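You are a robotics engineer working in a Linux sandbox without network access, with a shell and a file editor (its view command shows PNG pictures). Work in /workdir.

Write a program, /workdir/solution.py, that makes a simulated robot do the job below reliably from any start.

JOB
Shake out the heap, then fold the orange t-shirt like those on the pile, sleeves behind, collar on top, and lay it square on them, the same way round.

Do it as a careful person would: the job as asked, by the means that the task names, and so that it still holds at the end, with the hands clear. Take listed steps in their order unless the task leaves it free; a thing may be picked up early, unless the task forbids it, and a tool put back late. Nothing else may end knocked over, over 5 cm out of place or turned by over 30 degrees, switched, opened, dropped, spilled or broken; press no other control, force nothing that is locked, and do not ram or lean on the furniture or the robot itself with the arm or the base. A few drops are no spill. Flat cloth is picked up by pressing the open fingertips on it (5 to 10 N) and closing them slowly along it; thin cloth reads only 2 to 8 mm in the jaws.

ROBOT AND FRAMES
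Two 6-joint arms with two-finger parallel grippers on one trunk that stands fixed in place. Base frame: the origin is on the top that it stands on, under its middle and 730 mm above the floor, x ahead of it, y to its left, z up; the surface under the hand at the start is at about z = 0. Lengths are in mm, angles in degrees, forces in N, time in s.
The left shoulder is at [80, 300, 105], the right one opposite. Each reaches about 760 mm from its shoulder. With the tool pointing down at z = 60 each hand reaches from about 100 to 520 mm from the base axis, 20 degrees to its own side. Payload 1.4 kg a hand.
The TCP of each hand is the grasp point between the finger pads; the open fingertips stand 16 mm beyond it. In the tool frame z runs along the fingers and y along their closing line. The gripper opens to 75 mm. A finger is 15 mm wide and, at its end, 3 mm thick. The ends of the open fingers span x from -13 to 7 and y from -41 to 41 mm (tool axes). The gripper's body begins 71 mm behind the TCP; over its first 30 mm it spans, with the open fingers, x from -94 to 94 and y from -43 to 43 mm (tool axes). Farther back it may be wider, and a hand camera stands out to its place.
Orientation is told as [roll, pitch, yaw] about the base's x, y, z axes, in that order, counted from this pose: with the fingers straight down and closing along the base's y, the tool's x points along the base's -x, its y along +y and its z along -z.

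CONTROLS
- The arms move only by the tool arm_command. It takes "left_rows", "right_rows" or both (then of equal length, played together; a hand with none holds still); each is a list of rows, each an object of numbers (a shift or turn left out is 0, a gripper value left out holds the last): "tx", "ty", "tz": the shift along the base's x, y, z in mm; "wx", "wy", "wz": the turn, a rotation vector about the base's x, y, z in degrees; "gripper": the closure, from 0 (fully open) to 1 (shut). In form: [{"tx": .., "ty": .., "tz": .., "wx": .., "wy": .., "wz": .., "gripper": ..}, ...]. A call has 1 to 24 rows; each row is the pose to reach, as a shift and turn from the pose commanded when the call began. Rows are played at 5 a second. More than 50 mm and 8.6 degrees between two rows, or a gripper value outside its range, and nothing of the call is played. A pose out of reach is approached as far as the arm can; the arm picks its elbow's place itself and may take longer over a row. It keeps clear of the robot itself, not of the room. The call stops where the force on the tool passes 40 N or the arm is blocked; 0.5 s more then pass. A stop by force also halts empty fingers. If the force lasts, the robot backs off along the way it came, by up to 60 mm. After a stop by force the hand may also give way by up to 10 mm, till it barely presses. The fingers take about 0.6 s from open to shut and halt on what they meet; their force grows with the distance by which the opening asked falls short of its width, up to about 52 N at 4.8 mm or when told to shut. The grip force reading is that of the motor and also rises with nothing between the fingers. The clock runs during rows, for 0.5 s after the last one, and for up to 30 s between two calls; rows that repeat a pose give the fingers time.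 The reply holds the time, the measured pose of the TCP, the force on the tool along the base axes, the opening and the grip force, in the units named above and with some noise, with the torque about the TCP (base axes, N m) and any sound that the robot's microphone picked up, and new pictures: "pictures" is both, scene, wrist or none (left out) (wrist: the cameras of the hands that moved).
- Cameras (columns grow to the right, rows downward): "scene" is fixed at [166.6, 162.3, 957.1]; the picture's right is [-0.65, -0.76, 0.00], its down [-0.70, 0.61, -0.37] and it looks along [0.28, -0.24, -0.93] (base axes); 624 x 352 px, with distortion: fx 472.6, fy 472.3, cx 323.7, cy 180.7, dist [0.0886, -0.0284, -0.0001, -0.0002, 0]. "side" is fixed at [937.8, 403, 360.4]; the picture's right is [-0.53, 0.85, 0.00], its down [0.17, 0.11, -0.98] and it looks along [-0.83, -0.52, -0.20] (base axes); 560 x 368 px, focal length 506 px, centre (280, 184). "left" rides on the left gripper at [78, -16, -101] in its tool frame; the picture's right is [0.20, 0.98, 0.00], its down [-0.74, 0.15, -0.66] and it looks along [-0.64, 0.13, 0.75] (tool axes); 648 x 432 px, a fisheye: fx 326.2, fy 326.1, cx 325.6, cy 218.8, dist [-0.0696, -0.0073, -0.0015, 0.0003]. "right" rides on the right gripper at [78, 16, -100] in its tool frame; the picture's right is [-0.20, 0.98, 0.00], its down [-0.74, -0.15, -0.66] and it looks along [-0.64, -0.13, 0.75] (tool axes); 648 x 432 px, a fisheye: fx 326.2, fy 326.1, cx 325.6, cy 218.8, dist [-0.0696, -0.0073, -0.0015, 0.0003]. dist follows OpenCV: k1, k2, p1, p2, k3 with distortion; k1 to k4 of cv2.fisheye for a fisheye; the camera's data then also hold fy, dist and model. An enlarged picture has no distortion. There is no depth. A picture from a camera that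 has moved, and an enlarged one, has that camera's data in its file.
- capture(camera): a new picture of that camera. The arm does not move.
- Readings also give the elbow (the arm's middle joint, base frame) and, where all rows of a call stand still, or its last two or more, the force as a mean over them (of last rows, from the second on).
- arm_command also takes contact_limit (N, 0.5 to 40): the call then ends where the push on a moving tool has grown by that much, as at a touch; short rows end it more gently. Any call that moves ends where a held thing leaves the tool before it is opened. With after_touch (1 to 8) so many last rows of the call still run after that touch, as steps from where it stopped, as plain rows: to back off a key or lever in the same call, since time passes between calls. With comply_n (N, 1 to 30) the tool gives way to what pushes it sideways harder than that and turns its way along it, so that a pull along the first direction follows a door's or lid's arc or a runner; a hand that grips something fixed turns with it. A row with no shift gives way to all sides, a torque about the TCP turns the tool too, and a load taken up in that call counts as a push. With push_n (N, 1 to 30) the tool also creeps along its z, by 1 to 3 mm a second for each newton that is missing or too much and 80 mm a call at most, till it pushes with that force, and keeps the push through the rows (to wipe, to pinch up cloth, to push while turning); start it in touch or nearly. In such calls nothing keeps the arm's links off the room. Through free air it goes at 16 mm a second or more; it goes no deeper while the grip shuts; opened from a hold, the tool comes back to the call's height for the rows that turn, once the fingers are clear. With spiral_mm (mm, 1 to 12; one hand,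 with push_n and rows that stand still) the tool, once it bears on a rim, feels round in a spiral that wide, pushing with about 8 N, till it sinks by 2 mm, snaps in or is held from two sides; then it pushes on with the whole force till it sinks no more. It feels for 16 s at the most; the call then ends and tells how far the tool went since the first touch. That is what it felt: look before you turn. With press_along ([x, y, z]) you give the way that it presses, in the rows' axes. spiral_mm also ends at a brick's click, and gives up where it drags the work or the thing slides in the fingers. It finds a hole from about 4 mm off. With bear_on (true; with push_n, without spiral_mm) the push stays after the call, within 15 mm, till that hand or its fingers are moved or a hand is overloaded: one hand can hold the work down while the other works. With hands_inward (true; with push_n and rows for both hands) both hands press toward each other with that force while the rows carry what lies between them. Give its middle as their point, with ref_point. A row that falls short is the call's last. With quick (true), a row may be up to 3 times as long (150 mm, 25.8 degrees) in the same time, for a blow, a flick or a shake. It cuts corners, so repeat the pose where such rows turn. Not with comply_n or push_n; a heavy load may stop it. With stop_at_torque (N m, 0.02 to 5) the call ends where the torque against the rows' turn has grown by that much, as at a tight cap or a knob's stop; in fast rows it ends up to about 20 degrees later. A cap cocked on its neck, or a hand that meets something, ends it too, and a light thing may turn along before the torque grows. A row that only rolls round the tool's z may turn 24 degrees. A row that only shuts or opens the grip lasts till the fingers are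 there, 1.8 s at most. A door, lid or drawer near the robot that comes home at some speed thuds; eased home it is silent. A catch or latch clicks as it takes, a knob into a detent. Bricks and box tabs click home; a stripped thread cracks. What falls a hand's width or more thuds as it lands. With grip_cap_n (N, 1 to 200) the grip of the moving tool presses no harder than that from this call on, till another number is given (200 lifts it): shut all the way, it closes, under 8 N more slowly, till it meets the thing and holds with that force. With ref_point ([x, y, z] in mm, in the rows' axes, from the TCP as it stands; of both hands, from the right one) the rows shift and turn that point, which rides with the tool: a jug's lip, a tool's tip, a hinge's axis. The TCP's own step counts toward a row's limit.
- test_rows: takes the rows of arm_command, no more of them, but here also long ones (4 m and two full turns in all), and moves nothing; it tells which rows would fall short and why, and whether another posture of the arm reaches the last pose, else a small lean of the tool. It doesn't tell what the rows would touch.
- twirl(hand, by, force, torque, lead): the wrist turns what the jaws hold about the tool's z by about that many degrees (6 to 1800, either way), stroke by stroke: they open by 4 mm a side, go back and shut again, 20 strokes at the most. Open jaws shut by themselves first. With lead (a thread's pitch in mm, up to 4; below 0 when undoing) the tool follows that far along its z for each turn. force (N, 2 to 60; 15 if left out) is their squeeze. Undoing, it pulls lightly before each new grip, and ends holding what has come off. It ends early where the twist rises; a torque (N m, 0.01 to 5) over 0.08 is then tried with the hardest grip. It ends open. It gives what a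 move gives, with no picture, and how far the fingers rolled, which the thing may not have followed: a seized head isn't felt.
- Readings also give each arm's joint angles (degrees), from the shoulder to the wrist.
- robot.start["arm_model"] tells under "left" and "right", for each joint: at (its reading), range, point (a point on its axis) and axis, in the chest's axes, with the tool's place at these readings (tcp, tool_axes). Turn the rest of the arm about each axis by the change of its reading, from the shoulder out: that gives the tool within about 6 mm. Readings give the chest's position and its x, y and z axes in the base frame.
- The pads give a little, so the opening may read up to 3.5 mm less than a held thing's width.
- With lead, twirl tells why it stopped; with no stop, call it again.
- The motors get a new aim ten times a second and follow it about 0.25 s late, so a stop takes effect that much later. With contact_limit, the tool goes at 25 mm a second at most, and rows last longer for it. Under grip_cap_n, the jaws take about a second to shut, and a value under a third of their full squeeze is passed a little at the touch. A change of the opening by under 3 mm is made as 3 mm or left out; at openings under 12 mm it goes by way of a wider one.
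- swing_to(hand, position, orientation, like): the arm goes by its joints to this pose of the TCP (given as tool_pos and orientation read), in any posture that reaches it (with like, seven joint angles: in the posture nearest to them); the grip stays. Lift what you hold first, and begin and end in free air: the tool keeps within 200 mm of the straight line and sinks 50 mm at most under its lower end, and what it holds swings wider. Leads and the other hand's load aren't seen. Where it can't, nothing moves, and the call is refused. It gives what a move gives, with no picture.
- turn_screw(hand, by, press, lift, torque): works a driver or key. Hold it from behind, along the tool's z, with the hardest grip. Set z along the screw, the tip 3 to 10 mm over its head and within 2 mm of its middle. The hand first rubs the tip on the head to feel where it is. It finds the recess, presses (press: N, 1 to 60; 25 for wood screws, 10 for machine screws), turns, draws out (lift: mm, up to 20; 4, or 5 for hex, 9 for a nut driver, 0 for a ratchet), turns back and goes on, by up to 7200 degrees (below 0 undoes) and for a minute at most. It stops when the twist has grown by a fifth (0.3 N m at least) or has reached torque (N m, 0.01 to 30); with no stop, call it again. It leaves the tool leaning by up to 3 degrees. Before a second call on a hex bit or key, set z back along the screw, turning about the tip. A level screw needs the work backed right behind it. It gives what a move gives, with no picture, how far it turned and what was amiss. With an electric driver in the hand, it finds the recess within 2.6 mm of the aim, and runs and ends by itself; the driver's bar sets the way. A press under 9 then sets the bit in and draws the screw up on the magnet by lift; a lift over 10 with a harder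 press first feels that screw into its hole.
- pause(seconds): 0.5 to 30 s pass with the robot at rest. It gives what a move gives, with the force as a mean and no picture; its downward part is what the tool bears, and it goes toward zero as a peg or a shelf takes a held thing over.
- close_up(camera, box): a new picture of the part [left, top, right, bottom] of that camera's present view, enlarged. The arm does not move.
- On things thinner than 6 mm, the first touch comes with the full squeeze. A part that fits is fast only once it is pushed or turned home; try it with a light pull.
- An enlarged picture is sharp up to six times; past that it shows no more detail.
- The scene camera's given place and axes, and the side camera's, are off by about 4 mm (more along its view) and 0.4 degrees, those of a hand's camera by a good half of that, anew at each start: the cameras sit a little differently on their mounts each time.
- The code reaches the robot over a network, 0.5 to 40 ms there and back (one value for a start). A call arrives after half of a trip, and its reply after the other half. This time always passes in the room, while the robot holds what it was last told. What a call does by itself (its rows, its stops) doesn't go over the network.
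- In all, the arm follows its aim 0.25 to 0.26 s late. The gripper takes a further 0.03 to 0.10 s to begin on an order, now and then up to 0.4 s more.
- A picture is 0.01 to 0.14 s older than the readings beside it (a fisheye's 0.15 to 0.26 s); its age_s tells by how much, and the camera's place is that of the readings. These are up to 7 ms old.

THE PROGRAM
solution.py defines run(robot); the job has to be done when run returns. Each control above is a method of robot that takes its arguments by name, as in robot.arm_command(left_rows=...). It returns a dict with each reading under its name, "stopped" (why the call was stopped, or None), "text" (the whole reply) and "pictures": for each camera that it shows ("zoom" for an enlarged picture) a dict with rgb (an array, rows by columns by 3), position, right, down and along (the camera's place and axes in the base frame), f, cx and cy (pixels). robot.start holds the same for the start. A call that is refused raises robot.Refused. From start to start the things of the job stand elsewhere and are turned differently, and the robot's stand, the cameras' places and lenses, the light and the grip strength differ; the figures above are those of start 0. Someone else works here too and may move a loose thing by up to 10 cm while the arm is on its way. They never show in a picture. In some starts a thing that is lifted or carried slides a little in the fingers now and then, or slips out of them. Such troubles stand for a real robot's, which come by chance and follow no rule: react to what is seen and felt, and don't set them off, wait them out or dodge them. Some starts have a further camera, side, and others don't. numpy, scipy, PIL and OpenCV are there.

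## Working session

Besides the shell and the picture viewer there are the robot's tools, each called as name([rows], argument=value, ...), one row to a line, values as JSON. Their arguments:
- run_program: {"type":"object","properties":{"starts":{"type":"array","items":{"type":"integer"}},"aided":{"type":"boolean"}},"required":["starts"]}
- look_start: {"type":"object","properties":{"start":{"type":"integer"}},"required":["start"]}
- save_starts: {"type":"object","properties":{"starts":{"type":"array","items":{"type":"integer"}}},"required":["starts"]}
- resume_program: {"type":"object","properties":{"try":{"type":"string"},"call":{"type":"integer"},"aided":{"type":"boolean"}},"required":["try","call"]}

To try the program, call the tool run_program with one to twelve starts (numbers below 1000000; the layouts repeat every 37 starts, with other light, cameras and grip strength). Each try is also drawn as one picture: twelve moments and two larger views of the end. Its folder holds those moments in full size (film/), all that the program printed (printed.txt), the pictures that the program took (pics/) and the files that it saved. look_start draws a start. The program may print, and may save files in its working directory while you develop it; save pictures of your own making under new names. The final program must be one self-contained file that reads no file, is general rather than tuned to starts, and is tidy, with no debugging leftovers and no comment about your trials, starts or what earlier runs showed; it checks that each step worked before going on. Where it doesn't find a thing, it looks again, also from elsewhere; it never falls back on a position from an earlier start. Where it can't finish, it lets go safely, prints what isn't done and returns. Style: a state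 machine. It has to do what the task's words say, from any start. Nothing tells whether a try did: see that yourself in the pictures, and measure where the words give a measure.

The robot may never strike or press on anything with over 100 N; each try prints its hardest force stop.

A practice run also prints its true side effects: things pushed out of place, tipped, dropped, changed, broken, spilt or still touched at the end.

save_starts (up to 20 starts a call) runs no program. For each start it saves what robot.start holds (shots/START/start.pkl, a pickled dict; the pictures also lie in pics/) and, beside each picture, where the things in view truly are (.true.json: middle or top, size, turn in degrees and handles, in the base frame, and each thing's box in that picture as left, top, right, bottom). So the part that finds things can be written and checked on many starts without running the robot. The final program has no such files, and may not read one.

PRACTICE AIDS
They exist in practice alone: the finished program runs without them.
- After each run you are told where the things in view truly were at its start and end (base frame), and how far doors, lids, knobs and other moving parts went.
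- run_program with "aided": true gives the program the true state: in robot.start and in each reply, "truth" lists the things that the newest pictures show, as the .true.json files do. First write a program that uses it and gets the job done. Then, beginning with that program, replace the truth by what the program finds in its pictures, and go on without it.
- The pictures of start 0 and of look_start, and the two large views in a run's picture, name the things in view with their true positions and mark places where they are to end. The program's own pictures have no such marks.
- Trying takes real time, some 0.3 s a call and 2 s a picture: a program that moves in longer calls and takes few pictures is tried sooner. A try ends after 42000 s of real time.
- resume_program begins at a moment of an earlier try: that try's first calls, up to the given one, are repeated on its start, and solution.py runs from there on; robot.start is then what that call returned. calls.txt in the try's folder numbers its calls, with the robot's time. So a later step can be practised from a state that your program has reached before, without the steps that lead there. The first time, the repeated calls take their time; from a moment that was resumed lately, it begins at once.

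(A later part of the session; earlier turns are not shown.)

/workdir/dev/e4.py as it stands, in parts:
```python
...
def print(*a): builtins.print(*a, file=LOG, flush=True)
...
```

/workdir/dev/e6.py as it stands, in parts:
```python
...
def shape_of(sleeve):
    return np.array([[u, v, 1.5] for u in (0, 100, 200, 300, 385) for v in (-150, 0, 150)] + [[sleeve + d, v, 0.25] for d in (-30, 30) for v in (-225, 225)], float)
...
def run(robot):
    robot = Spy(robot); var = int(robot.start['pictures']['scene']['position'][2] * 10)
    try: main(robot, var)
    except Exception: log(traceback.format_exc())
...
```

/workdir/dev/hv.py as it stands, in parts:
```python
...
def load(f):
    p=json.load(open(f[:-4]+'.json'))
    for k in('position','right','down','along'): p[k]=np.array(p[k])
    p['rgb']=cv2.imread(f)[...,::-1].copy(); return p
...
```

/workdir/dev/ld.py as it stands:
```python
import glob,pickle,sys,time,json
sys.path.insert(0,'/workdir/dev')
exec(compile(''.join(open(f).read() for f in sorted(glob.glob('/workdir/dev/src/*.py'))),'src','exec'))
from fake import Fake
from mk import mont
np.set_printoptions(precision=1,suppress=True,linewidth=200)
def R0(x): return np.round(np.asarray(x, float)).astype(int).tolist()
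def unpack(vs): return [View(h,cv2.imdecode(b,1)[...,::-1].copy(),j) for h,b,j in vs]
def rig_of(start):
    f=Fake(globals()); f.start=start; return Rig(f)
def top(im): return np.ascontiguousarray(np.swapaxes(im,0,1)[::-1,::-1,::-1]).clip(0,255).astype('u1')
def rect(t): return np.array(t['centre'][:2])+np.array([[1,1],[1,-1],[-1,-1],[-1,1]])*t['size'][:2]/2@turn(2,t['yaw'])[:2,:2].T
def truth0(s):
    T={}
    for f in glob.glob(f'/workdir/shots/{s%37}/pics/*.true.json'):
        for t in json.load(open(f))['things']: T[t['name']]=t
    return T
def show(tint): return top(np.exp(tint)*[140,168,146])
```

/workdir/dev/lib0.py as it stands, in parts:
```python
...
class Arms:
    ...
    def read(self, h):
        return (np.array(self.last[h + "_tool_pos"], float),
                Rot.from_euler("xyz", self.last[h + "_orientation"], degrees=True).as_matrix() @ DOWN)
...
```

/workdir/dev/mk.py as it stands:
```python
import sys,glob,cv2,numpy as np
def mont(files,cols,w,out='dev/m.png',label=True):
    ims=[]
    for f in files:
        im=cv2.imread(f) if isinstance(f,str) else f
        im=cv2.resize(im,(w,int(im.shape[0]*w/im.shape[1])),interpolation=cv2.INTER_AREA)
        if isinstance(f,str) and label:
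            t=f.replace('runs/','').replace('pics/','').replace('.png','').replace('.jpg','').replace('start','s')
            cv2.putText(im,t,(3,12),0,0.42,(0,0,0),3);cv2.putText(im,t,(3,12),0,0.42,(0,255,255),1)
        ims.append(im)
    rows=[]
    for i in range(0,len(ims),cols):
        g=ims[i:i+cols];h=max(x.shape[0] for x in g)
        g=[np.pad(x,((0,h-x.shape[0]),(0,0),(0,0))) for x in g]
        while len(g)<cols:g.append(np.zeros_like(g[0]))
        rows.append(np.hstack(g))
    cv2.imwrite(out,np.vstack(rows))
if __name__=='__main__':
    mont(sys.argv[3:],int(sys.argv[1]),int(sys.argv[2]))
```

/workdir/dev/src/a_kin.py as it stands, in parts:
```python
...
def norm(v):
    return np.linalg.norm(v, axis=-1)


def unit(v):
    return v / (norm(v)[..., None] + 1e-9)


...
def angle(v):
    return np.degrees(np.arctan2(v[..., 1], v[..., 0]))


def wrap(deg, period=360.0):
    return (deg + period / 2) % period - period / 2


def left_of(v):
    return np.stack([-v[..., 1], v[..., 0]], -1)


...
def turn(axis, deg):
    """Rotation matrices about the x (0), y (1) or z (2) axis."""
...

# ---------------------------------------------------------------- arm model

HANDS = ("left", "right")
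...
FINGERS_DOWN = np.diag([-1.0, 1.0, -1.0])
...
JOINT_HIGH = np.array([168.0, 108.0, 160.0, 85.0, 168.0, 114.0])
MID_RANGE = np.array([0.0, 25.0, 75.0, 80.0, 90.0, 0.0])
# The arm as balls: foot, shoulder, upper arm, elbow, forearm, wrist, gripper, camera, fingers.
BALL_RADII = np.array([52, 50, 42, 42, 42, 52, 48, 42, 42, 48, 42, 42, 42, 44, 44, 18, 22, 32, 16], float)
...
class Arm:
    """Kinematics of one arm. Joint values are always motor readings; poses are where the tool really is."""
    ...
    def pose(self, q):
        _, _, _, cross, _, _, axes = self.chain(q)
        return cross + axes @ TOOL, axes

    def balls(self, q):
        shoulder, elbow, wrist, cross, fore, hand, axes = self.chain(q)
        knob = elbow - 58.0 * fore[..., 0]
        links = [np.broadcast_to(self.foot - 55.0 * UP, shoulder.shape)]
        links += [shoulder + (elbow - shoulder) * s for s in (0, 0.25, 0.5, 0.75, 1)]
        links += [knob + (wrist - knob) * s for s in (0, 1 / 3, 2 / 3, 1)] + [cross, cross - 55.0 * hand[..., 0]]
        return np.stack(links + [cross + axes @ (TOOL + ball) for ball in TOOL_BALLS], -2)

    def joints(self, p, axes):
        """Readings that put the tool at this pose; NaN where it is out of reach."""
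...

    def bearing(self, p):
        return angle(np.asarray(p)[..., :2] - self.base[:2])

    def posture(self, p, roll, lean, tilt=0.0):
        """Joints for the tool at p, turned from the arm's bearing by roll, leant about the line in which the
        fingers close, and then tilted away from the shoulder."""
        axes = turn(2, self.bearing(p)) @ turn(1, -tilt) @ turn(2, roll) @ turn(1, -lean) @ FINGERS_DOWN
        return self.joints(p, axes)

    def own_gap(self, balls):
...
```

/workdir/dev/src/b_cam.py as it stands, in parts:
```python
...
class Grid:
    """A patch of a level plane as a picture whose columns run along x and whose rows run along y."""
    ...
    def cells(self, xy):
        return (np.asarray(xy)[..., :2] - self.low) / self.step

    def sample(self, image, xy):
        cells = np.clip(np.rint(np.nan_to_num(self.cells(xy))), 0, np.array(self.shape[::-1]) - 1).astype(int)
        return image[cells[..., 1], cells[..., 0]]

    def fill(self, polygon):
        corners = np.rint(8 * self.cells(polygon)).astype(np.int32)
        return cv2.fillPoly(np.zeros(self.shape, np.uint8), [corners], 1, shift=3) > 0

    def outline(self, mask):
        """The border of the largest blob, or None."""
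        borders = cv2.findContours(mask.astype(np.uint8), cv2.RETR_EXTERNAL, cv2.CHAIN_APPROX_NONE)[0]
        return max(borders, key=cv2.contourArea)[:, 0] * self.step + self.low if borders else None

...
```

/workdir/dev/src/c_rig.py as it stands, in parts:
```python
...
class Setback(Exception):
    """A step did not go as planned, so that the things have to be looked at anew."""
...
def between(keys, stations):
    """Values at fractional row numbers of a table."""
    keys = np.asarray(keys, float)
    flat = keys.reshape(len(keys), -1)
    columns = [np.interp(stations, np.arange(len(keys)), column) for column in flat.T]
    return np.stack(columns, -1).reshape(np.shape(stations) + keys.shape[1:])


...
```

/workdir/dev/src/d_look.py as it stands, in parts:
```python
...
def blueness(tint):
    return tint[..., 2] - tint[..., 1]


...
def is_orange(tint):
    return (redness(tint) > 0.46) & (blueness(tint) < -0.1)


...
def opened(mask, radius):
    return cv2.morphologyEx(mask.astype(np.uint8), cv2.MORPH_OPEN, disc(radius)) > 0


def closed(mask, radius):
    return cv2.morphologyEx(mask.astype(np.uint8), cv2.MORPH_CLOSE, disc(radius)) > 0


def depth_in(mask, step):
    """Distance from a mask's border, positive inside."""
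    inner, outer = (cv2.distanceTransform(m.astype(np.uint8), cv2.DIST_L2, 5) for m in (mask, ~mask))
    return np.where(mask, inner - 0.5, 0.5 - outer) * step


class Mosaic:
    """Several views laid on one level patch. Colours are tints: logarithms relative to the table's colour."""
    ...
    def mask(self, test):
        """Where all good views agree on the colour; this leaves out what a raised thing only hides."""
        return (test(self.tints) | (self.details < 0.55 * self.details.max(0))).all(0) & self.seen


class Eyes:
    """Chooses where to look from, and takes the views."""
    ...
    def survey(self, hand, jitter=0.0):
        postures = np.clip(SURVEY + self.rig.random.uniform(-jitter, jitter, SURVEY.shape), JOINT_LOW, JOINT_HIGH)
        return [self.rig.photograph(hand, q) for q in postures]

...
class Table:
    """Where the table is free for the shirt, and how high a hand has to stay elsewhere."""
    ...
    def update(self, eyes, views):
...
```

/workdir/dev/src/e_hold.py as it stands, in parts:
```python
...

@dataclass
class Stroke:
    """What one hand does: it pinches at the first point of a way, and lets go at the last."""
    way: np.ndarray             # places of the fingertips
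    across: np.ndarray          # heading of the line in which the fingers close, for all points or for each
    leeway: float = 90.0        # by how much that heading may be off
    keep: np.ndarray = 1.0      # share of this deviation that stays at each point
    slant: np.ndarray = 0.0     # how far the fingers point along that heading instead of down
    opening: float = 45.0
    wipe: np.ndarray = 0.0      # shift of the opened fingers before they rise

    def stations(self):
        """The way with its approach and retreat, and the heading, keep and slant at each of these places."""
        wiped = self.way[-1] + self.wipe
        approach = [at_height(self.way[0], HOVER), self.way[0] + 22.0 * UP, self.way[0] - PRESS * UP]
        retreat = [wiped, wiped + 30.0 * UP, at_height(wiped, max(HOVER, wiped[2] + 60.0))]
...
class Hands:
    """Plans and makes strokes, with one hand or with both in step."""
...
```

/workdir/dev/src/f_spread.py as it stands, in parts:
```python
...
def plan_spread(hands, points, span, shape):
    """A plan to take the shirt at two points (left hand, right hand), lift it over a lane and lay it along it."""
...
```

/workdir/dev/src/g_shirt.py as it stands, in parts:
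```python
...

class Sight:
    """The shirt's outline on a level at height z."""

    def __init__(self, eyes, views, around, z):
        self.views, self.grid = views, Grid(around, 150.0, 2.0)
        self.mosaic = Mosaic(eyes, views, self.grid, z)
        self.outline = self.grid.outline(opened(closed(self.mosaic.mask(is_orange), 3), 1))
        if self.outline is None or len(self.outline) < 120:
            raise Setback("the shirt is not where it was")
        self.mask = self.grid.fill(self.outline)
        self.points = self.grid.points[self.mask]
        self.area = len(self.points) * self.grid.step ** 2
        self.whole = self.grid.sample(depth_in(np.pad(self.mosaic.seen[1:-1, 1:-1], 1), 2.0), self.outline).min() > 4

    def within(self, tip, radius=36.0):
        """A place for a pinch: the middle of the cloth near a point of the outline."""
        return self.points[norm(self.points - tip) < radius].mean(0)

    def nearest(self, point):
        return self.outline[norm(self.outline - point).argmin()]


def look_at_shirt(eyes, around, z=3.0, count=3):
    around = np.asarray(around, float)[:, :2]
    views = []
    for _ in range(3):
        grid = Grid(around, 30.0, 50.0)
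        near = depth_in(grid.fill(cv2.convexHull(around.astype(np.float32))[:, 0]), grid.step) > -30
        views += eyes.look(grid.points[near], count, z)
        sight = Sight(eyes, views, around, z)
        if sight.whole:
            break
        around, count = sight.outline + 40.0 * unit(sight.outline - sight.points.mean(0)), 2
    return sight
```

View /workdir/dev/m.png

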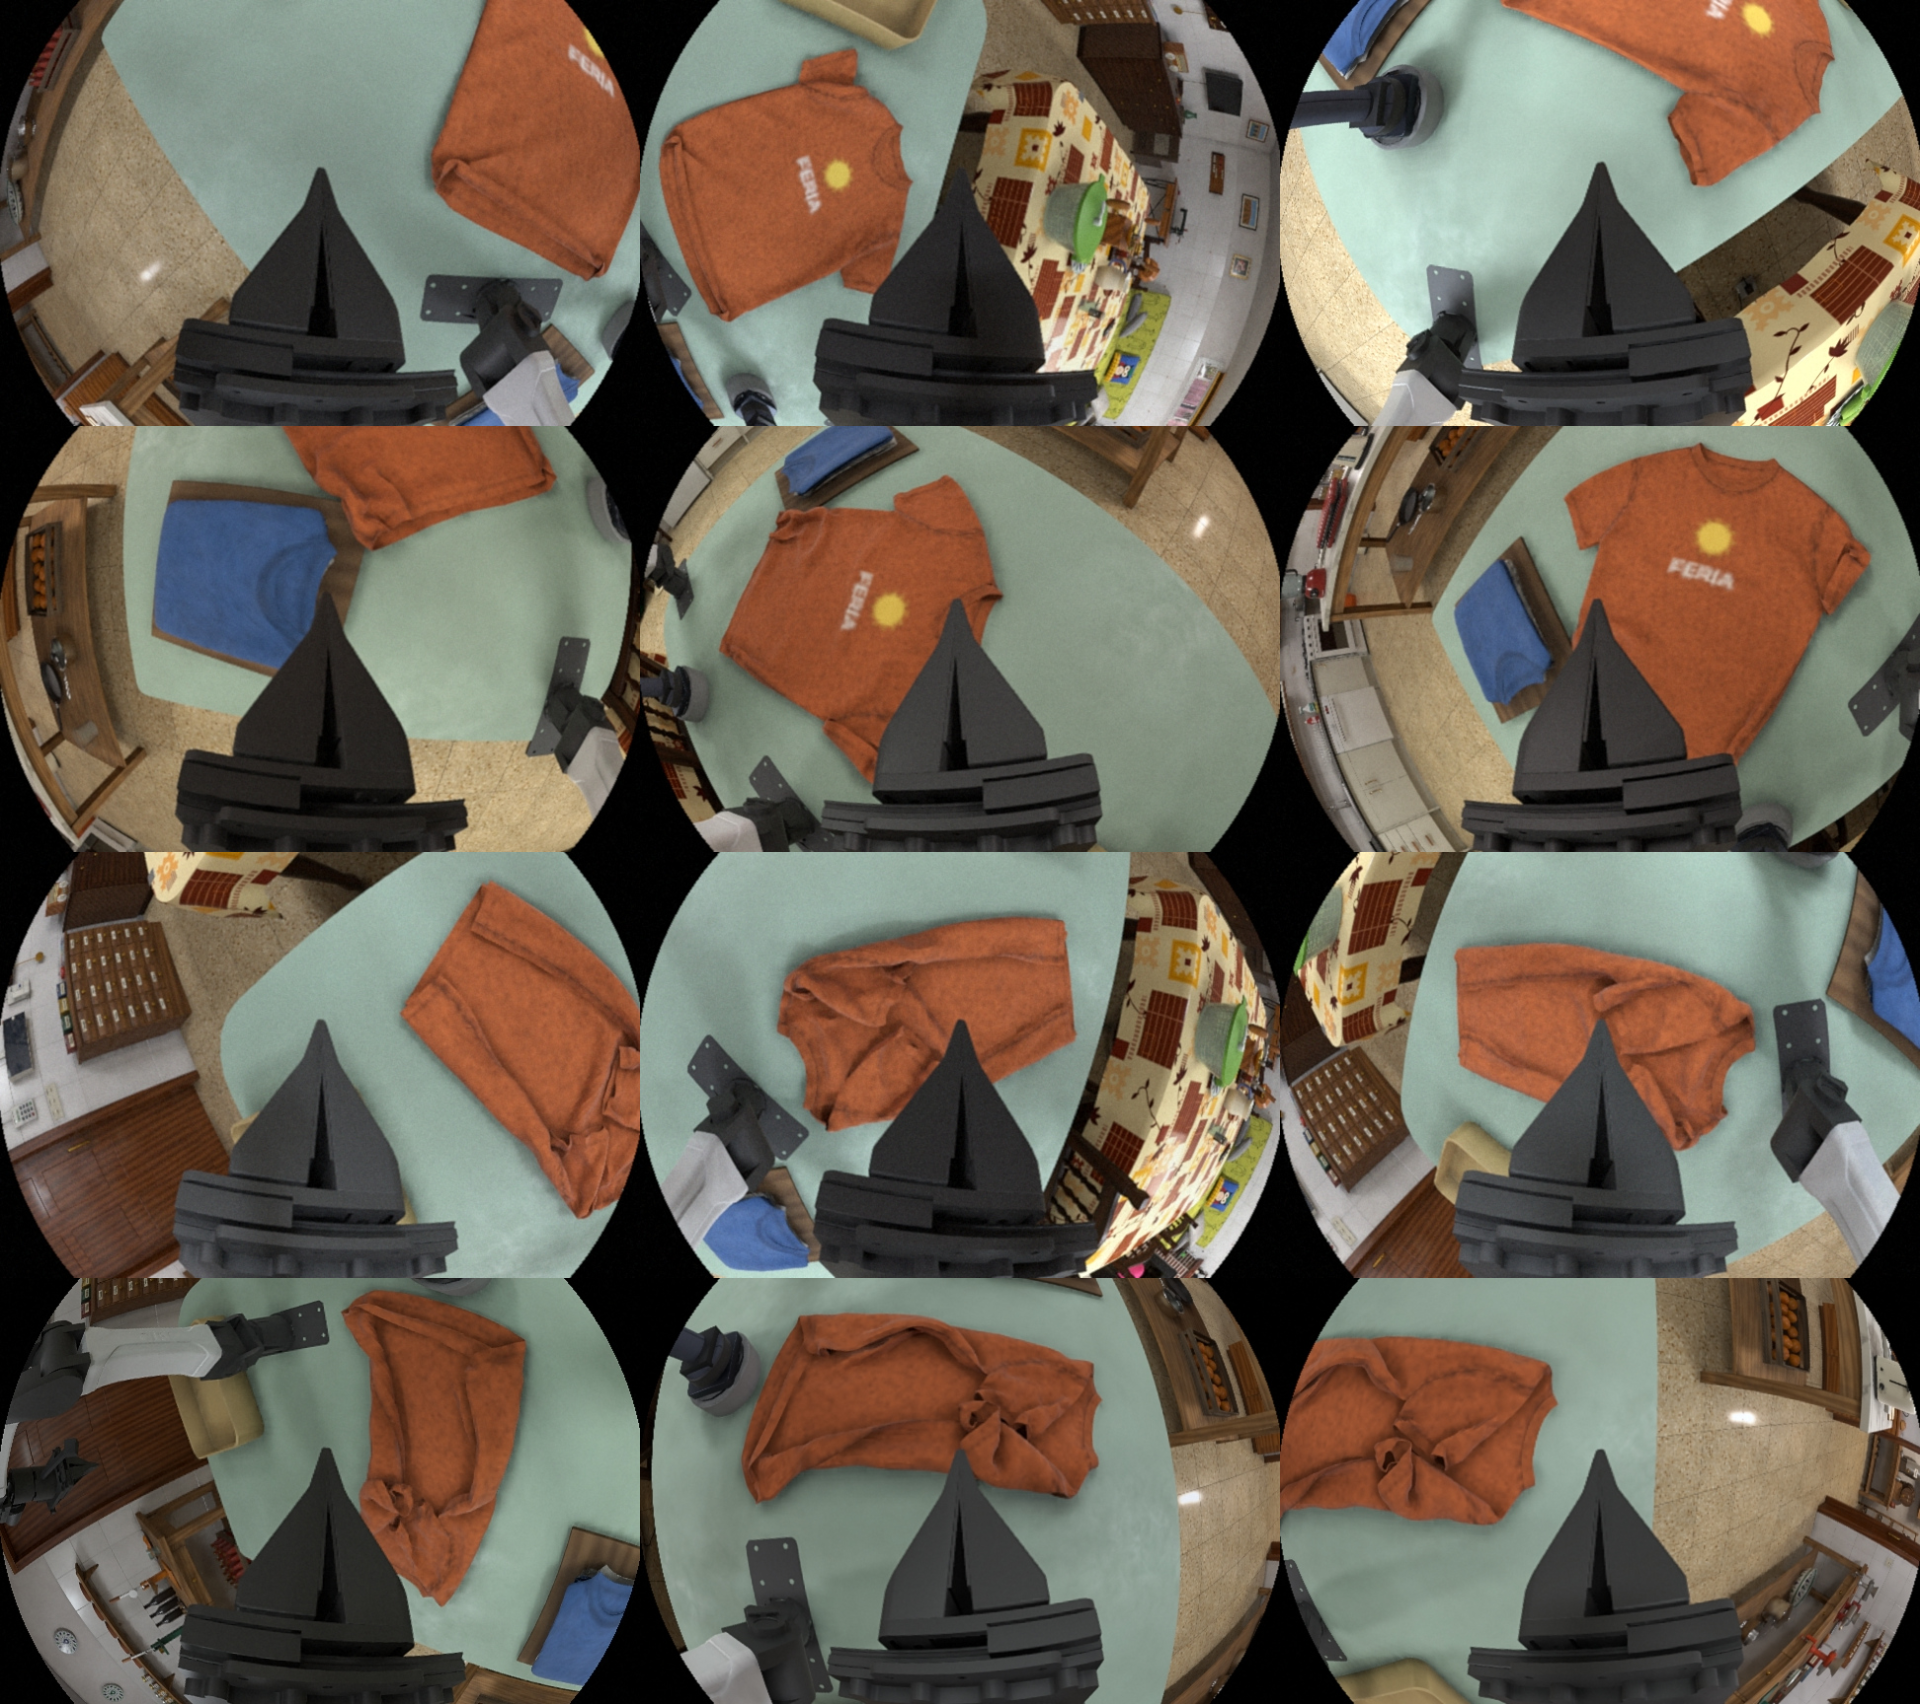

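```bash
cd /workdir; cat > dev/t.py <<'E'
exec(open('dev/ld.py').read())
S=pickle.load(open(f'runs/010_start6/survey.pkl','rb'))
for k,t in S['truth'].items(): print(k,{a:b for a,b in t.items() if a not in('name','box')})
print(S['errors'])
rig=rig_of(S['start']); rig.arms={h:Arm(h,e) for h,e in S['errors'].items()}; tb=Table(); tb.__dict__.update(S['table']); hands=Hands(rig,tb)
exec(open('dev/e6.py').read())
r=plan_spread(hands,np.array([[382,1],[489,-174.]]),215,shape_of(80))
for h,o in r[0].items(): print(h,o.grasp,o.postures[:3]); print(R0(o.balls[1]))
a,b=[o.balls[1] for o in r[0].values()]; d=norm(a[:,None]-b)-BALL_RADII[:,None]-BALL_RADII; print(d.min(),np.unravel_index(d.argmin(),d.shape))
E
python3 dev/t.py; grep -A3 'LOOK 7' runs/010_start6/log.txt | cut -c1-150; ls runs/010_start6/film
```

```text
orange t-shirt {'centre': [189.0, -123.0, 31.0], 'corners': [[304.0, -145.0, 2.0], [150.0, -28.0, 7.0], [84.0, -113.0, 12.0], [182.0, -237.0, 4.0]], 'top_z': 114.0, 'own_corners': [[122.0, -125.0, 2.0], [177.0, -120.0, 2.0], [223.0, -217.0, 1.0], [133.0, -47.0, 1.0]], 'lies_open': 0.21, 'neck': [292.0, -132.0, 2.0]}
small wash basket {'centre': [439.0, 245.0, 33.0], 'size': [260.0, 280.0, 66.0], 'yaw': -86.0, 'tilt': 0, 'foot_top_z': [0.0, 66.0]}
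folded blue t-shirt {'centre': [125.0, -533.0, 39.0], 'size': [189.0, 229.0, 21.0], 'yaw': -98.0, 'tilt': 0, 'foot_top_z': [29.0, 50.0]}
folded white t-shirt {'centre': [122.0, -546.0, 18.0], 'size': [189.0, 229.0, 21.0], 'yaw': -101.0, 'tilt': 0, 'foot_top_z': [6.0, 30.0]}
linen board {'centre': [123.0, -537.0, 4.0], 'size': [230.0, 270.0, 8.0], 'yaw': -99.0, 'tilt': 0, 'foot_top_z': [0.0, 8.0]}
{'left': array([-0.5, -0.2,  0.4, -2.9, -1.6,  0.6,  1.2,  1.1, -1. , -2.9,  2.2,  0.4,  0. , -0. , -0.1]), 'right': array([-0.1, -0.4,  0.4, -0.9,  0.4, -1.2,  2.3, -0.3, -1.6, -1.3, -0.9,  0.9, -0.2,  0.1,  0. ])}
left (90.0, -40.0, -14.0) [[ 33.   28.6  69.6  77.6  78.8 114. ]
 [ 33.   30.8  87.5  57.4  78.8 114. ]
 [ 33.   33.1  91.4  51.3  78.8 114. ]]
[[60, 300, 50], [67, 292, 106], [96, 274, 163], [125, 255, 219], [154, 237, 275], [183, 218, 332], [197, 210, 387], [261, 169, 346], [324, 129, 304], [388, 88, 263], [394, 84, 189], [441, 55, 194], [393, 74, 149], [368, 75, 112], [417, 67, 112], [381, -5, 155], [374, -50, 159], [386, 26, 75], [382, 2, 38]]
right (90.0, 0.0, 14.0) [[  15.6   28.8   65.4   77.5   76.  -105.2]
 [  15.6   42.7   63.    78.    76.1 -105.2]
 [  15.6   43.6   68.5   71.5   76.1 -105.2]]
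[[60, -300, 50], [80, -292, 103], [123, -280, 152], [166, -268, 200], [210, -256, 248], [253, -244, 296], [256, -243, 354], [336, -221, 330], [416, -199, 306], [496, -176, 283], [491, -178, 209], [544, -163, 205], [486, -169, 169], [457, -170, 134], [500, -144, 134], [524, -232, 137], [546, -267, 118], [490, -176, 81], [493, -180, 37]]
81.46192553546598 (np.int64(16), np.int64(13))
LOOK 7 sh call 172 area 112020 {'own_corners': [[237, -382, 25], [124, -138, 20], [340, -49, 1], [489, -298, 5]], 'neck': [469, -49, 2], 'top_z': 35, 
  #173 t=329.2 (+7.3, 24 rows, real 2083) l [380, 4, 34] F[-1, 1, 10] w0.0 r [491, -171, 19] F[0, -1, 2] w3.1  
SETBACK a hand is empty
  #174 t=333.4 (+4.2, 13 rows, real 2118) l [379, 5, 159] F[0, -1, 0] w50.2 r [486, -171, 164] F[3, 0, 1] w50.2  
00_0s.png
01_19s.png
02_41s.png
03_60s.png
04_83s.png
05_101s.png
06_139s.png
07_170s.png
08_215s.png
09_258s.png
10_318s.png
11_361s.png
```

```bash
cd /workdir; cat > dev/t.py <<'E'
exec(open('dev/ld.py').read())
ims=['runs/010_start6/film/10_318s.png','runs/010_start6/film/11_361s.png']
for s,n in ((6,7),(6,9)):
    D=pickle.load(open(f'runs/010_start{s}/look{n:02d}.pkl','rb'))
    V=unpack(D['views']); ims+=[v.rgb[...,::-1] for v in V[:2]]
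mont(ims,3,560)
E
python3 dev/t.py
```

```text
(no output)
```

View /workdir/dev/m.png

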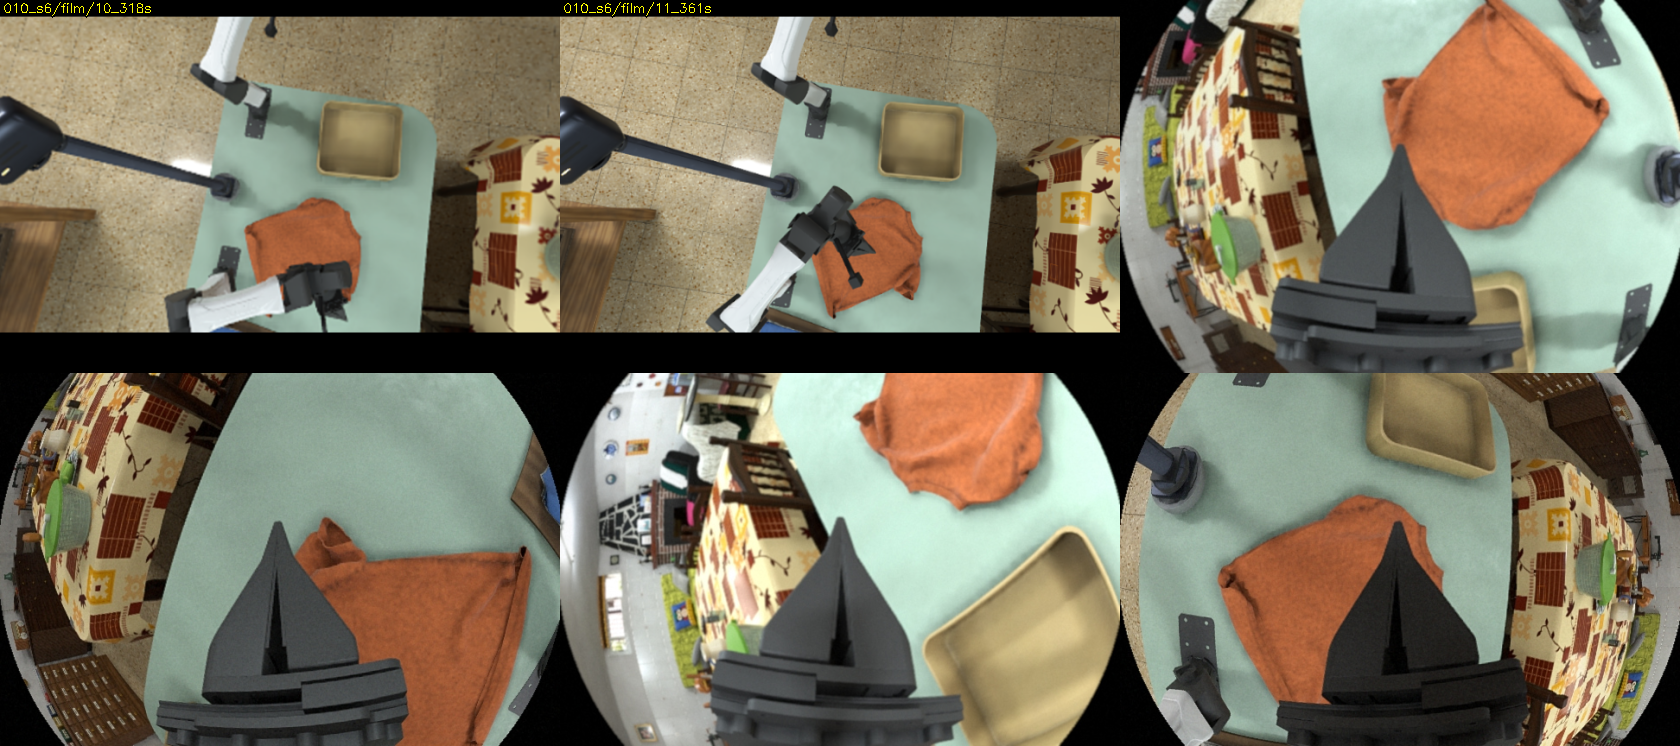

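```bash
cd /workdir; cat >> dev/ld.py <<'E'
_S={}
def load(run,n,z=3.0):
    """the Sight of a saved look, and the saved data"""
    import os
    D=pickle.load(open(f'/workdir/runs/{run}/look{n:02d}.pkl','rb'))
    if run not in _S:
        f=f'/workdir/runs/{run}/survey.pkl'
        S=pickle.load(open(f if os.path.exists(f) else glob.glob('/workdir/runs/*_start'+run.split('start')[1].split('_')[0]+'/survey.pkl')[-1],'rb')); _S[run]=rig_of(S['start'])
    rig=_S[run]; rig.arms={h:Arm(h,e) for h,e in D['errors'].items()}
    eyes=Eyes.__new__(Eyes); eyes.rig=rig; eyes.table_colour=D['colour']; D['eyes']=eyes
    return Sight(eyes,unpack(D['views']),D['outline'],z),D
E
cat > dev/t.py <<'E'
exec(open('dev/ld.py').read())
ims=[]
for s,n in ((33,2),(25,5),(3,9)):
    S,D=load(f'010_start{s}',n); T=D['truth']['orange t-shirt']; C=np.array(T['own_corners'])[:,:2]; neck=np.array(T['neck'][:2])
    t=S.mosaic.tint; inner=depth_in(S.mask,2)>8; br=(t[...,1]>np.median(t[...,1][inner])+0.4)&inner
    ax=unit(neck-C[:2].mean(0))
    if br.sum()>200:
        dot=S.grid.points[opened(br&(blueness(t)<-0.35),3)].mean(0); word=S.grid.points[br&(norm(S.grid.points-dot)>32)].mean(0); ax=unit(neck-dot); print('dot',norm(neck-dot),'word',(word-neck)@ax, t[opened(br&(blueness(t)<-0.35),3)].mean(0),t[br&(norm(S.grid.points-dot)>32)].mean(0),np.median(t[inner],0))
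    print(R0((C-neck)@np.stack([ax,left_of(ax)],1)))
    u,v=np.meshgrid(np.arange(50,-450,-.8),np.arange(260,-260,-.8),indexing='ij'); P=neck+u[...,None]*ax+v[...,None]*left_of(ax)
    im=cv2.remap((np.exp(t)*[140,168,146]).clip(0,255).astype('u1')[...,::-1],S.grid.cells(P).astype('f4'),None,cv2.INTER_CUBIC)
    for a in range(-400,50,50):
        for b in range(-250,251,50): cv2.circle(im,(int((260-b)/.8),int((50-a)/.8)),2 if a%100 or b%100 else 3,(255,0,0),-1)
    ims.append(im)
mont(ims,3,650)
E
python3 dev/t.py
```

```text
dot 124.25384786378852 word -172.88576932735938 [ 0.5  0.1 -0.5] [0.4 0.  0. ] [ 0.2 -0.6 -0.9]
[[-406, 120], [-391, -127], [-70, -190], [-111, 233]]
dot 130.9933802831921 word -181.95530025866287 [ 0.4  0.  -0.6] [ 0.3 -0.1 -0.1] [ 0.1 -0.7 -1. ]
[[-399, 136], [-402, -139], [-90, -233], [-67, 194]]
[[-411, -128], [-382, 128], [-122, 196], [-156, -140]]
```

View /workdir/dev/m.png

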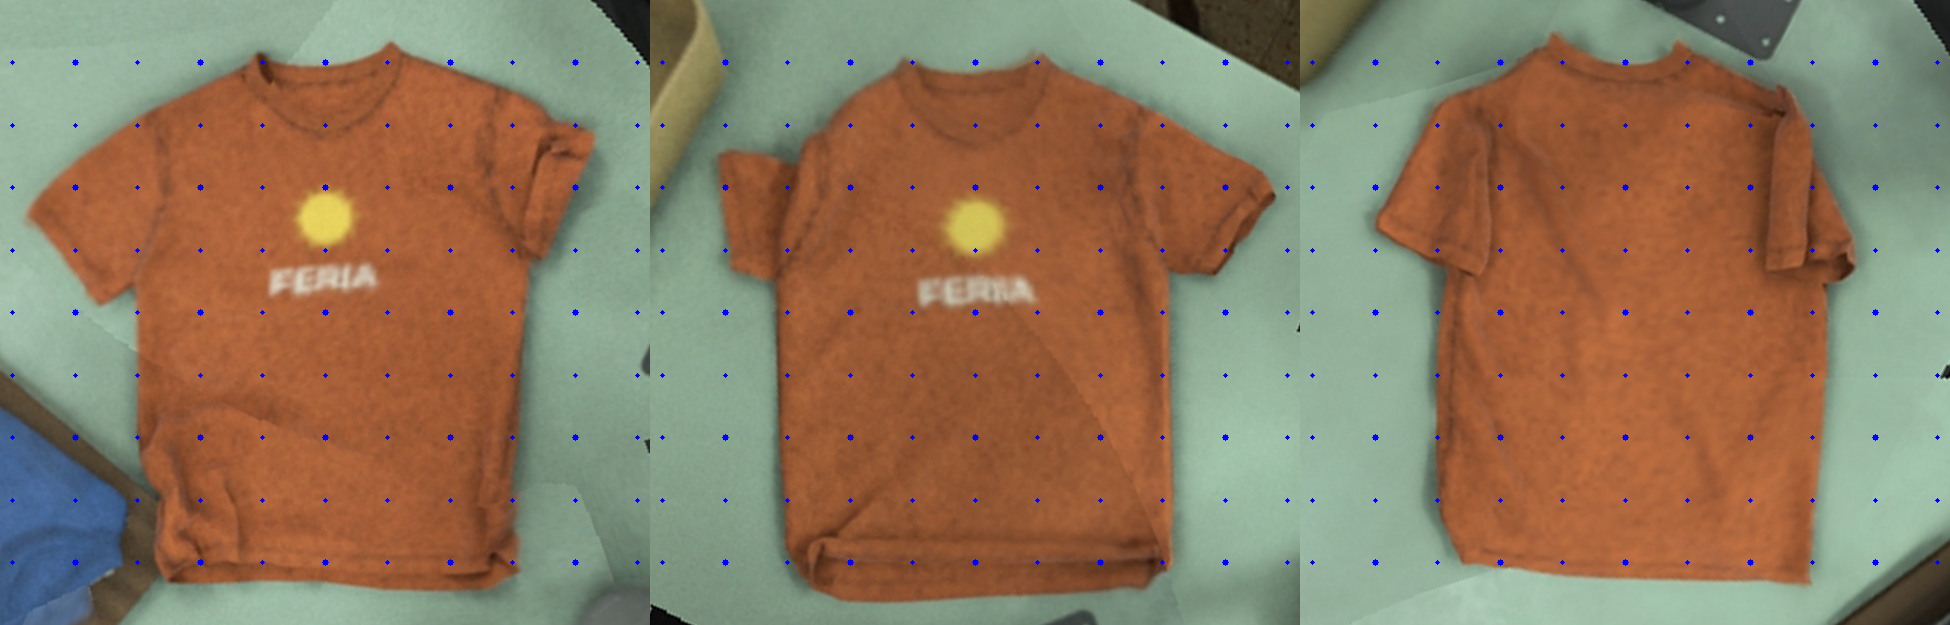

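```bash
cd /workdir; python3 - <<'E'
import re
p='dev/src/a_kin.py'; s=open(p).read()
s=s.replace('''# ---------------------------------------------------------------- arm model
''','''@dataclass
class Frame:
    """A place and a bearing on the table. Its own coordinates count along the bearing and to the left of it."""
    origin: np.ndarray
    bearing: float

    def place(self, local):
        return self.origin + np.asarray(local, float) @ turn(2, self.bearing)[:2, :2].T

    def local(self, xy):
        return (np.asarray(xy)[..., :2] - self.origin) @ turn(2, self.bearing)[:2, :2]


# ---------------------------------------------------------------- arm model
''')
s=s.replace('''MID_RANGE =''','''STIFFNESS = np.array([80.0, 80.0, 80.0, 35.0, 18.0, 18.0]) * 1000.0  # N mm for each radian
MID_RANGE =''',1)
s=s.replace('''    def bearing(self, p):
        return angle(np.asarray(p)[..., :2] - self.base[:2])

    def posture(self, p, roll, lean, tilt=0.0):
        """Joints for the tool at p, turned from the arm's bearing by roll, leant about the line in which the
        fingers close, and then tilted away from the shoulder."""
        axes = turn(2, self.bearing(p)) @ turn(1, -tilt) @ turn(2, roll) @ turn(1, -lean) @ FINGERS_DOWN
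        return self.joints(p, axes)
''','''    def pressing(self, q, newtons):
        """The aim with which the soft joints, held up at q, press the tool down with this force."""
        levers = (self.pose(q + np.degrees(1e-3) * np.eye(6))[0] - self.pose(q)[0])[:, 2] / 1e-3
        return q - np.degrees(newtons * levers / STIFFNESS)

    def bearing(self, p):
        return angle(np.asarray(p)[..., :2] - self.base[:2])
''')
open(p,'w').write(s)
p='dev/src/g_shirt.py'; s=open(p).read()
s=s.replace('''class Sight:
    """The shirt's outline on a level at height z."""

    def __init__(self, eyes, views, around, z):
        self.views, self.grid = views, Grid(around, 150.0, 2.0)
        self.mosaic = Mosaic(eyes, views, self.grid, z)
        self.outline = self.grid.outline(opened(closed(self.mosaic.mask(is_orange), 3), 1))
        if self.outline is None or len(self.outline) < 120:
            raise Setback("the shirt is not where it was")
        self.mask = self.grid.fill(self.outline)
''','''def mirrored(half):
    """A line that runs from the right side to the left, given by its left half."""
    half = np.array(half, float)
    return np.vstack([half[:0:-1] * [1.0, -1.0], half])


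class Pattern:
    """A stretch of outline, with the cloth on its left, as points on and beside it and their depths in the cloth."""

    def __init__(self, corners):
        lengths = np.r_[0.0, np.cumsum(norm(np.diff(corners, axis=0)))]
        line = between(corners, np.interp(np.linspace(0, lengths[-1], 60), lengths, np.arange(len(corners))))
        inward = left_of(unit(np.gradient(line, axis=0)))
        self.points = np.vstack([line - 4.0 * inward, line + 4.0 * inward])
        self.depths = np.repeat([-4.0, 4.0], len(line))
        self.turn_step = np.degrees(1.0 / norm(line).mean())


# The flat shirt, counted from the middle of its hem toward the collar.
LENGTH, HALF_WIDTH = 420.0, 152.0
ARMPIT, CUFF_LOW, CUFF_TOP, SHOULDER = np.array([[254.0, HALF_WIDTH], [242.0, 184.0], [312.0, 240.0], [385.0, 138.0]])
HEM_END = Pattern(mirrored([[0, 0], [0, HALF_WIDTH - 3], [130, HALF_WIDTH]])[::-1])
COLLAR_END = Pattern(mirrored([[0, 0], [2, 30], [13, 53], [-7, 90]]))


class Sight:
    """The outline of a thing of one colour on a level at height z."""

    def __init__(self, eyes, views, around, z, colour=is_orange):
        self.views, self.grid = views, Grid(around, 150.0, 2.0)
        self.mosaic = Mosaic(eyes, views, self.grid, z)
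        self.outline = self.grid.outline(opened(closed(self.mosaic.mask(colour), 3), 1))
        if self.outline is None or len(self.outline) < 120:
            raise Setback("a shirt is not where it was")
        self.mask = self.grid.fill(self.outline)
        self.depth = depth_in(self.mask, self.grid.step)
''')
s=s.replace('''        return self.outline[norm(self.outline - point).argmin()]
''','''        return self.outline[norm(self.outline - point).argmin()]

    def find(self, pattern, near=None):
        """The frame in which a pattern fits the outline best, anywhere or near a given frame, and the misfit."""
        def misfits(poses):
            spots = poses[:, None, :2] + pattern.points @ turn(2, -poses[:, 2])[:, :2, :2]
            return np.minimum(np.abs(self.grid.sample(self.depth, spots) - pattern.depths), 30.0).mean(1)

        if near is None:
            origins, bearings = self.outline[::5], np.arange(0.0, 360.0, 6.0)
        else:
            origins, bearings = Grid(near.origin, 54.0, 6.0).points.reshape(-1, 2), near.bearing + np.arange(-24, 25, 6)
        poses = np.c_[np.repeat(origins, len(bearings), 0), np.tile(bearings, len(origins))]
        moves = np.array(list(itertools.product((0, -1, 1, -2, 2), repeat=3))) * [1.0, 1.0, pattern.turn_step]
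        for step in (3.0, 2.0, 1.0, 0.5, 0.0):
            poses = poses[misfits(poses).argmin()] + step * moves
        return Frame(poses[0, :2], poses[0, 2]), misfits(poses[:1])[0]

    def printed(self):
        """Where the light print of the shirt's front shows."""
        tint, inner = self.mosaic.tint, self.depth > 8.0
        light = (tint[..., 1] > np.median(tint[inner][:, 1]) + 0.35) & ~is_orange(tint - [0.04, 0.0, 0.0])
        return self.grid.points[light & inner]
''')
open(p,'w').write(s)
E
cat > dev/t.py <<'E'
exec(open('dev/ld.py').read())
for s in (0,1,2,3,4,6,8,12,20,25,31,33):
    out=[]
    for n in range(len(glob.glob(f'runs/010_start{s}/look*.pkl'))):
        S,D=load(f'010_start{s}',n); T=D['truth']['orange t-shirt']; C=np.array(T['own_corners'])[:,:2]; neck=np.array(T['neck'][:2])
        f,m=S.find(HEM_END); e=norm(f.origin-C[:2].mean(0))
        g,k=S.find(COLLAR_END,Frame(f.place([LENGTH-10,0]),f.bearing))
        if m<8 or e<30: out.append(f'{n}: m{m:.1f} e{e:.0f}'+(f' c{k:.1f} e{norm(g.origin-neck):.0f} {R0(f.local(g.origin))} {wrap(g.bearing-f.bearing):.0f}' if k<3 and e<30 else '')+(f' P{len(S.printed())*4}' if len(S.printed()) else ''))
    print(s,' | '.join(out))
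E
time python3 dev/t.py
```

```text
0 4: m4.2 e210 P4 | 6: m6.0 e34 P3248 | 7: m3.7 e26 P3316 | 8: m5.8 e16 c2.4 e9 [368, -52] -10 P3148 | 9: m3.4 e32
1 1: m6.2 e162 | 2: m6.8 e36 P2488 | 3: m7.7 e236 | 4: m2.6 e18 c1.9 e5 [394, -1] -4 | 5: m1.8 e2 c2.0 e3 [395, 8] 5 | 6: m1.5 e4 c2.0 e3 [393, 23] 10 | 7: m5.6 e9 c1.8 e4 [386, 44] 10
2 1: m7.4 e160 | 2: m2.2 e17 P3184 | 3: m5.4 e300 | 6: m3.7 e183 P1260 | 8: m4.0 e11 | 9: m3.6 e11 c1.2 e2 [368, 75] 17
3 2: m6.6 e50 | 3: m7.1 e60 | 5: m5.3 e43 P2924 | 6: m3.5 e9 | 7: m3.9 e14 c1.4 e6 [415, -5] -1 P3688 | 8: m7.1 e154 | 9: m2.6 e14 c1.9 e1 [410, 21] 1
4 1: m6.9 e175 | 3: m5.1 e5 c2.1 e3 [400, 4] 2 | 4: m3.0 e21 c2.1 e5 [360, 39] 12 | 5: m4.7 e45 | 6: m7.2 e19 c2.0 e2 [368, 34] 3 | 7: m7.7 e150 | 8: m7.1 e44 | 9: m8.1 e27
6 1: m3.7 e9 | 2: m1.9 e9 P2864 | 3: m7.8 e338 | 6: m2.5 e190 | 7: m2.6 e29 | 8: m2.4 e32 | 9: m2.4 e32
8 1: m6.8 e157 | 2: m7.6 e61 P3408 | 4: m2.8 e8 P864 | 5: m2.8 e10 c2.6 e13 [416, 10] 1
12 2: m2.2 e26 c2.6 e5 [380, 16] 10 P3264 | 3: m3.5 e16 | 4: m2.9 e25 P3292 | 6: m7.4 e33 P3312 | 7: m4.0 e19 c1.4 e7 [382, -36] 0 P3348 | 8: m4.5 e24 | 9: m7.0 e33 P1868
20 4: m3.6 e208 P96 | 5: m4.1 e30 | 6: m2.7 e10 c1.9 e10 [390, 41] 7 | 7: m7.0 e19 c2.3 e7 [386, 61] 5 | 8: m6.2 e17 c2.4 e2 [391, 63] 10
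25 2: m7.7 e250 P4 | 4: m2.7 e209 | 5: m3.1 e26 c1.9 e12 [414, -17] -1 P3740 | 7: m3.3 e2 | 9: m7.5 e212 | 10: m7.7 e209 | 12: m7.7 e173 | 13: m7.7 e176
31 1: m6.3 e18 | 2: m3.2 e11 | 3: m5.8 e7 | 4: m7.5 e275
33 2: m4.4 e20 c1.0 e3 [413, 11] 6 P3192 | 3: m3.6 e9 c1.6 e11 [399, -6] -1 P3384
real	0m20.588s
user	0m39.397s
sys	0m0.436s
```

```bash
cd /workdir; python3 - <<'E'
p='dev/src/g_shirt.py'; s=open(p).read()
s=s.replace('''        self.points = np.vstack([line - 4.0 * inward, line + 4.0 * inward])
        self.depths = np.repeat([-4.0, 4.0], len(line))
''','''        self.points = np.vstack([line - margin * inward, line + 3.0 * inward])
        self.depths = np.repeat([-margin, 3.0], len(line))
''').replace("def __init__(self, corners):","def __init__(self, corners, margin=3.0):").replace("[130, HALF_WIDTH]])[::-1])","[130, HALF_WIDTH]])[::-1], 20.0)")
a=s.index('        def misfits'); b=s.index('    def printed')
s=s[:a]+'''        def misfits(poses):
            spots = poses[..., None, :2] + pattern.points @ turn(2, -poses[..., 2])[..., :2, :2]
            return np.sqrt(np.minimum((self.grid.sample(self.depth, spots) - pattern.depths) ** 2, 900.0).mean(-1))

        if near is None:
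            origins, bearings = self.outline[::5], np.arange(0.0, 360.0, 6.0)
        else:
            origins, bearings = Grid(near.origin, 54.0, 6.0).points.reshape(-1, 2), near.bearing + np.arange(-24, 25, 6)
        poses = np.c_[np.repeat(origins, len(bearings), 0), np.tile(bearings, len(origins))]
        poses = poses[np.argsort(misfits(poses))[:24]]
        moves = np.array(list(itertools.product((0, -1, 1, -2, 2), repeat=3))) * [1.0, 1.0, pattern.turn_step]
        for step in (3.0, 2.0, 1.0, 0.5):
            poses = poses + step * moves[misfits(poses[:, None] + step * moves).argmin(1)]
        best = poses[misfits(poses).argmin()]
        return Frame(best[:2], wrap(best[2])), misfits(best)

'''+s[b:]
open(p,'w').write(s)
E
sed -i 's/m<8 or e<30/m<11 or e<30/; s/k<3 and/k<4 and/' dev/t.py; time python3 dev/t.py
```

```text
0 4: m5.5 e18 P4 | 6: m7.9 e32 P3248 | 7: m5.2 e26 c3.7 e99 [391, 61] 18 P3316 | 8: m7.4 e16 c2.9 e8 [369, -48] -10 P3148 | 9: m4.2 e32
1 2: m9.0 e39 P2488 | 3: m9.3 e366 | 4: m3.7 e19 c2.9 e4 [394, -2] -3 | 5: m2.5 e2 c2.5 e2 [394, 13] 7 | 6: m1.9 e2 c2.3 e2 [395, 19] 9 | 7: m7.4 e11 c2.1 e3 [386, 54] 10 | 8: m9.6 e387 | 9: m8.6 e383
2 2: m2.8 e17 P3184 | 3: m7.3 e300 | 6: m5.5 e34 P1260 | 8: m4.9 e9 c3.0 e10 [367, 69] 16 | 9: m4.6 e9 c1.6 e2 [368, 75] 17
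3 2: m9.1 e51 | 3: m9.6 e60 | 5: m7.5 e47 P2924 | 6: m5.1 e11 | 7: m5.7 e15 c1.5 e6 [415, -7] -2 P3688 | 9: m4.0 e12 c2.1 e2 [409, 20] 1
4 1: m9.8 e174 | 3: m6.9 e2 c2.5 e3 [400, 6] 2 | 4: m4.1 e21 c2.5 e5 [360, 40] 10 | 5: m6.9 e46 | 6: m9.2 e16 c2.3 e2 [370, 15] -1 | 7: m8.5 e56 | 9: m12.2 e26
6 1: m4.6 e8 | 2: m2.9 e10 P2864 | 6: m5.4 e190 | 7: m3.9 e29 | 8: m4.2 e32 | 9: m4.2 e31
8 2: m9.7 e58 P3408 | 4: m4.7 e7 P864 | 5: m4.0 e10 c2.8 e13 [416, 12] 2
12 2: m2.9 e26 c3.2 e4 [379, 22] 10 P3264 | 3: m4.3 e15 | 4: m3.9 e25 P3292 | 5: m11.3 e25 | 6: m10.3 e34 P3312 | 7: m4.8 e18 c1.7 e8 [379, -38] -1 P3348 | 8: m6.0 e25 | 9: m9.3 e29 c1.8 e2 [399, -27] -5 P1868
20 4: m6.2 e18 P96 | 5: m6.1 e30 | 6: m3.7 e9 c2.2 e11 [391, 36] 6 | 7: m9.4 e366 | 8: m9.4 e17 c2.7 e3 [392, 64] 10 | 9: m10.6 e362
25 4: m3.6 e3 | 5: m4.3 e24 c2.1 e12 [411, -18] -1 P3740 | 6: m11.2 e16 c3.7 e6 [372, 49] 3 | 7: m4.6 e2
31 1: m8.5 e20 | 2: m4.4 e11 | 3: m9.3 e8
33 2: m5.9 e19 c1.1 e3 [413, 13] 7 P3192 | 3: m4.4 e9 c1.8 e11 [399, -14] -2 P3384 | 4: m11.5 e11 c3.6 e19 [392, -1] -11
real	0m32.244s
user	0m51.714s
sys	0m0.387s
```

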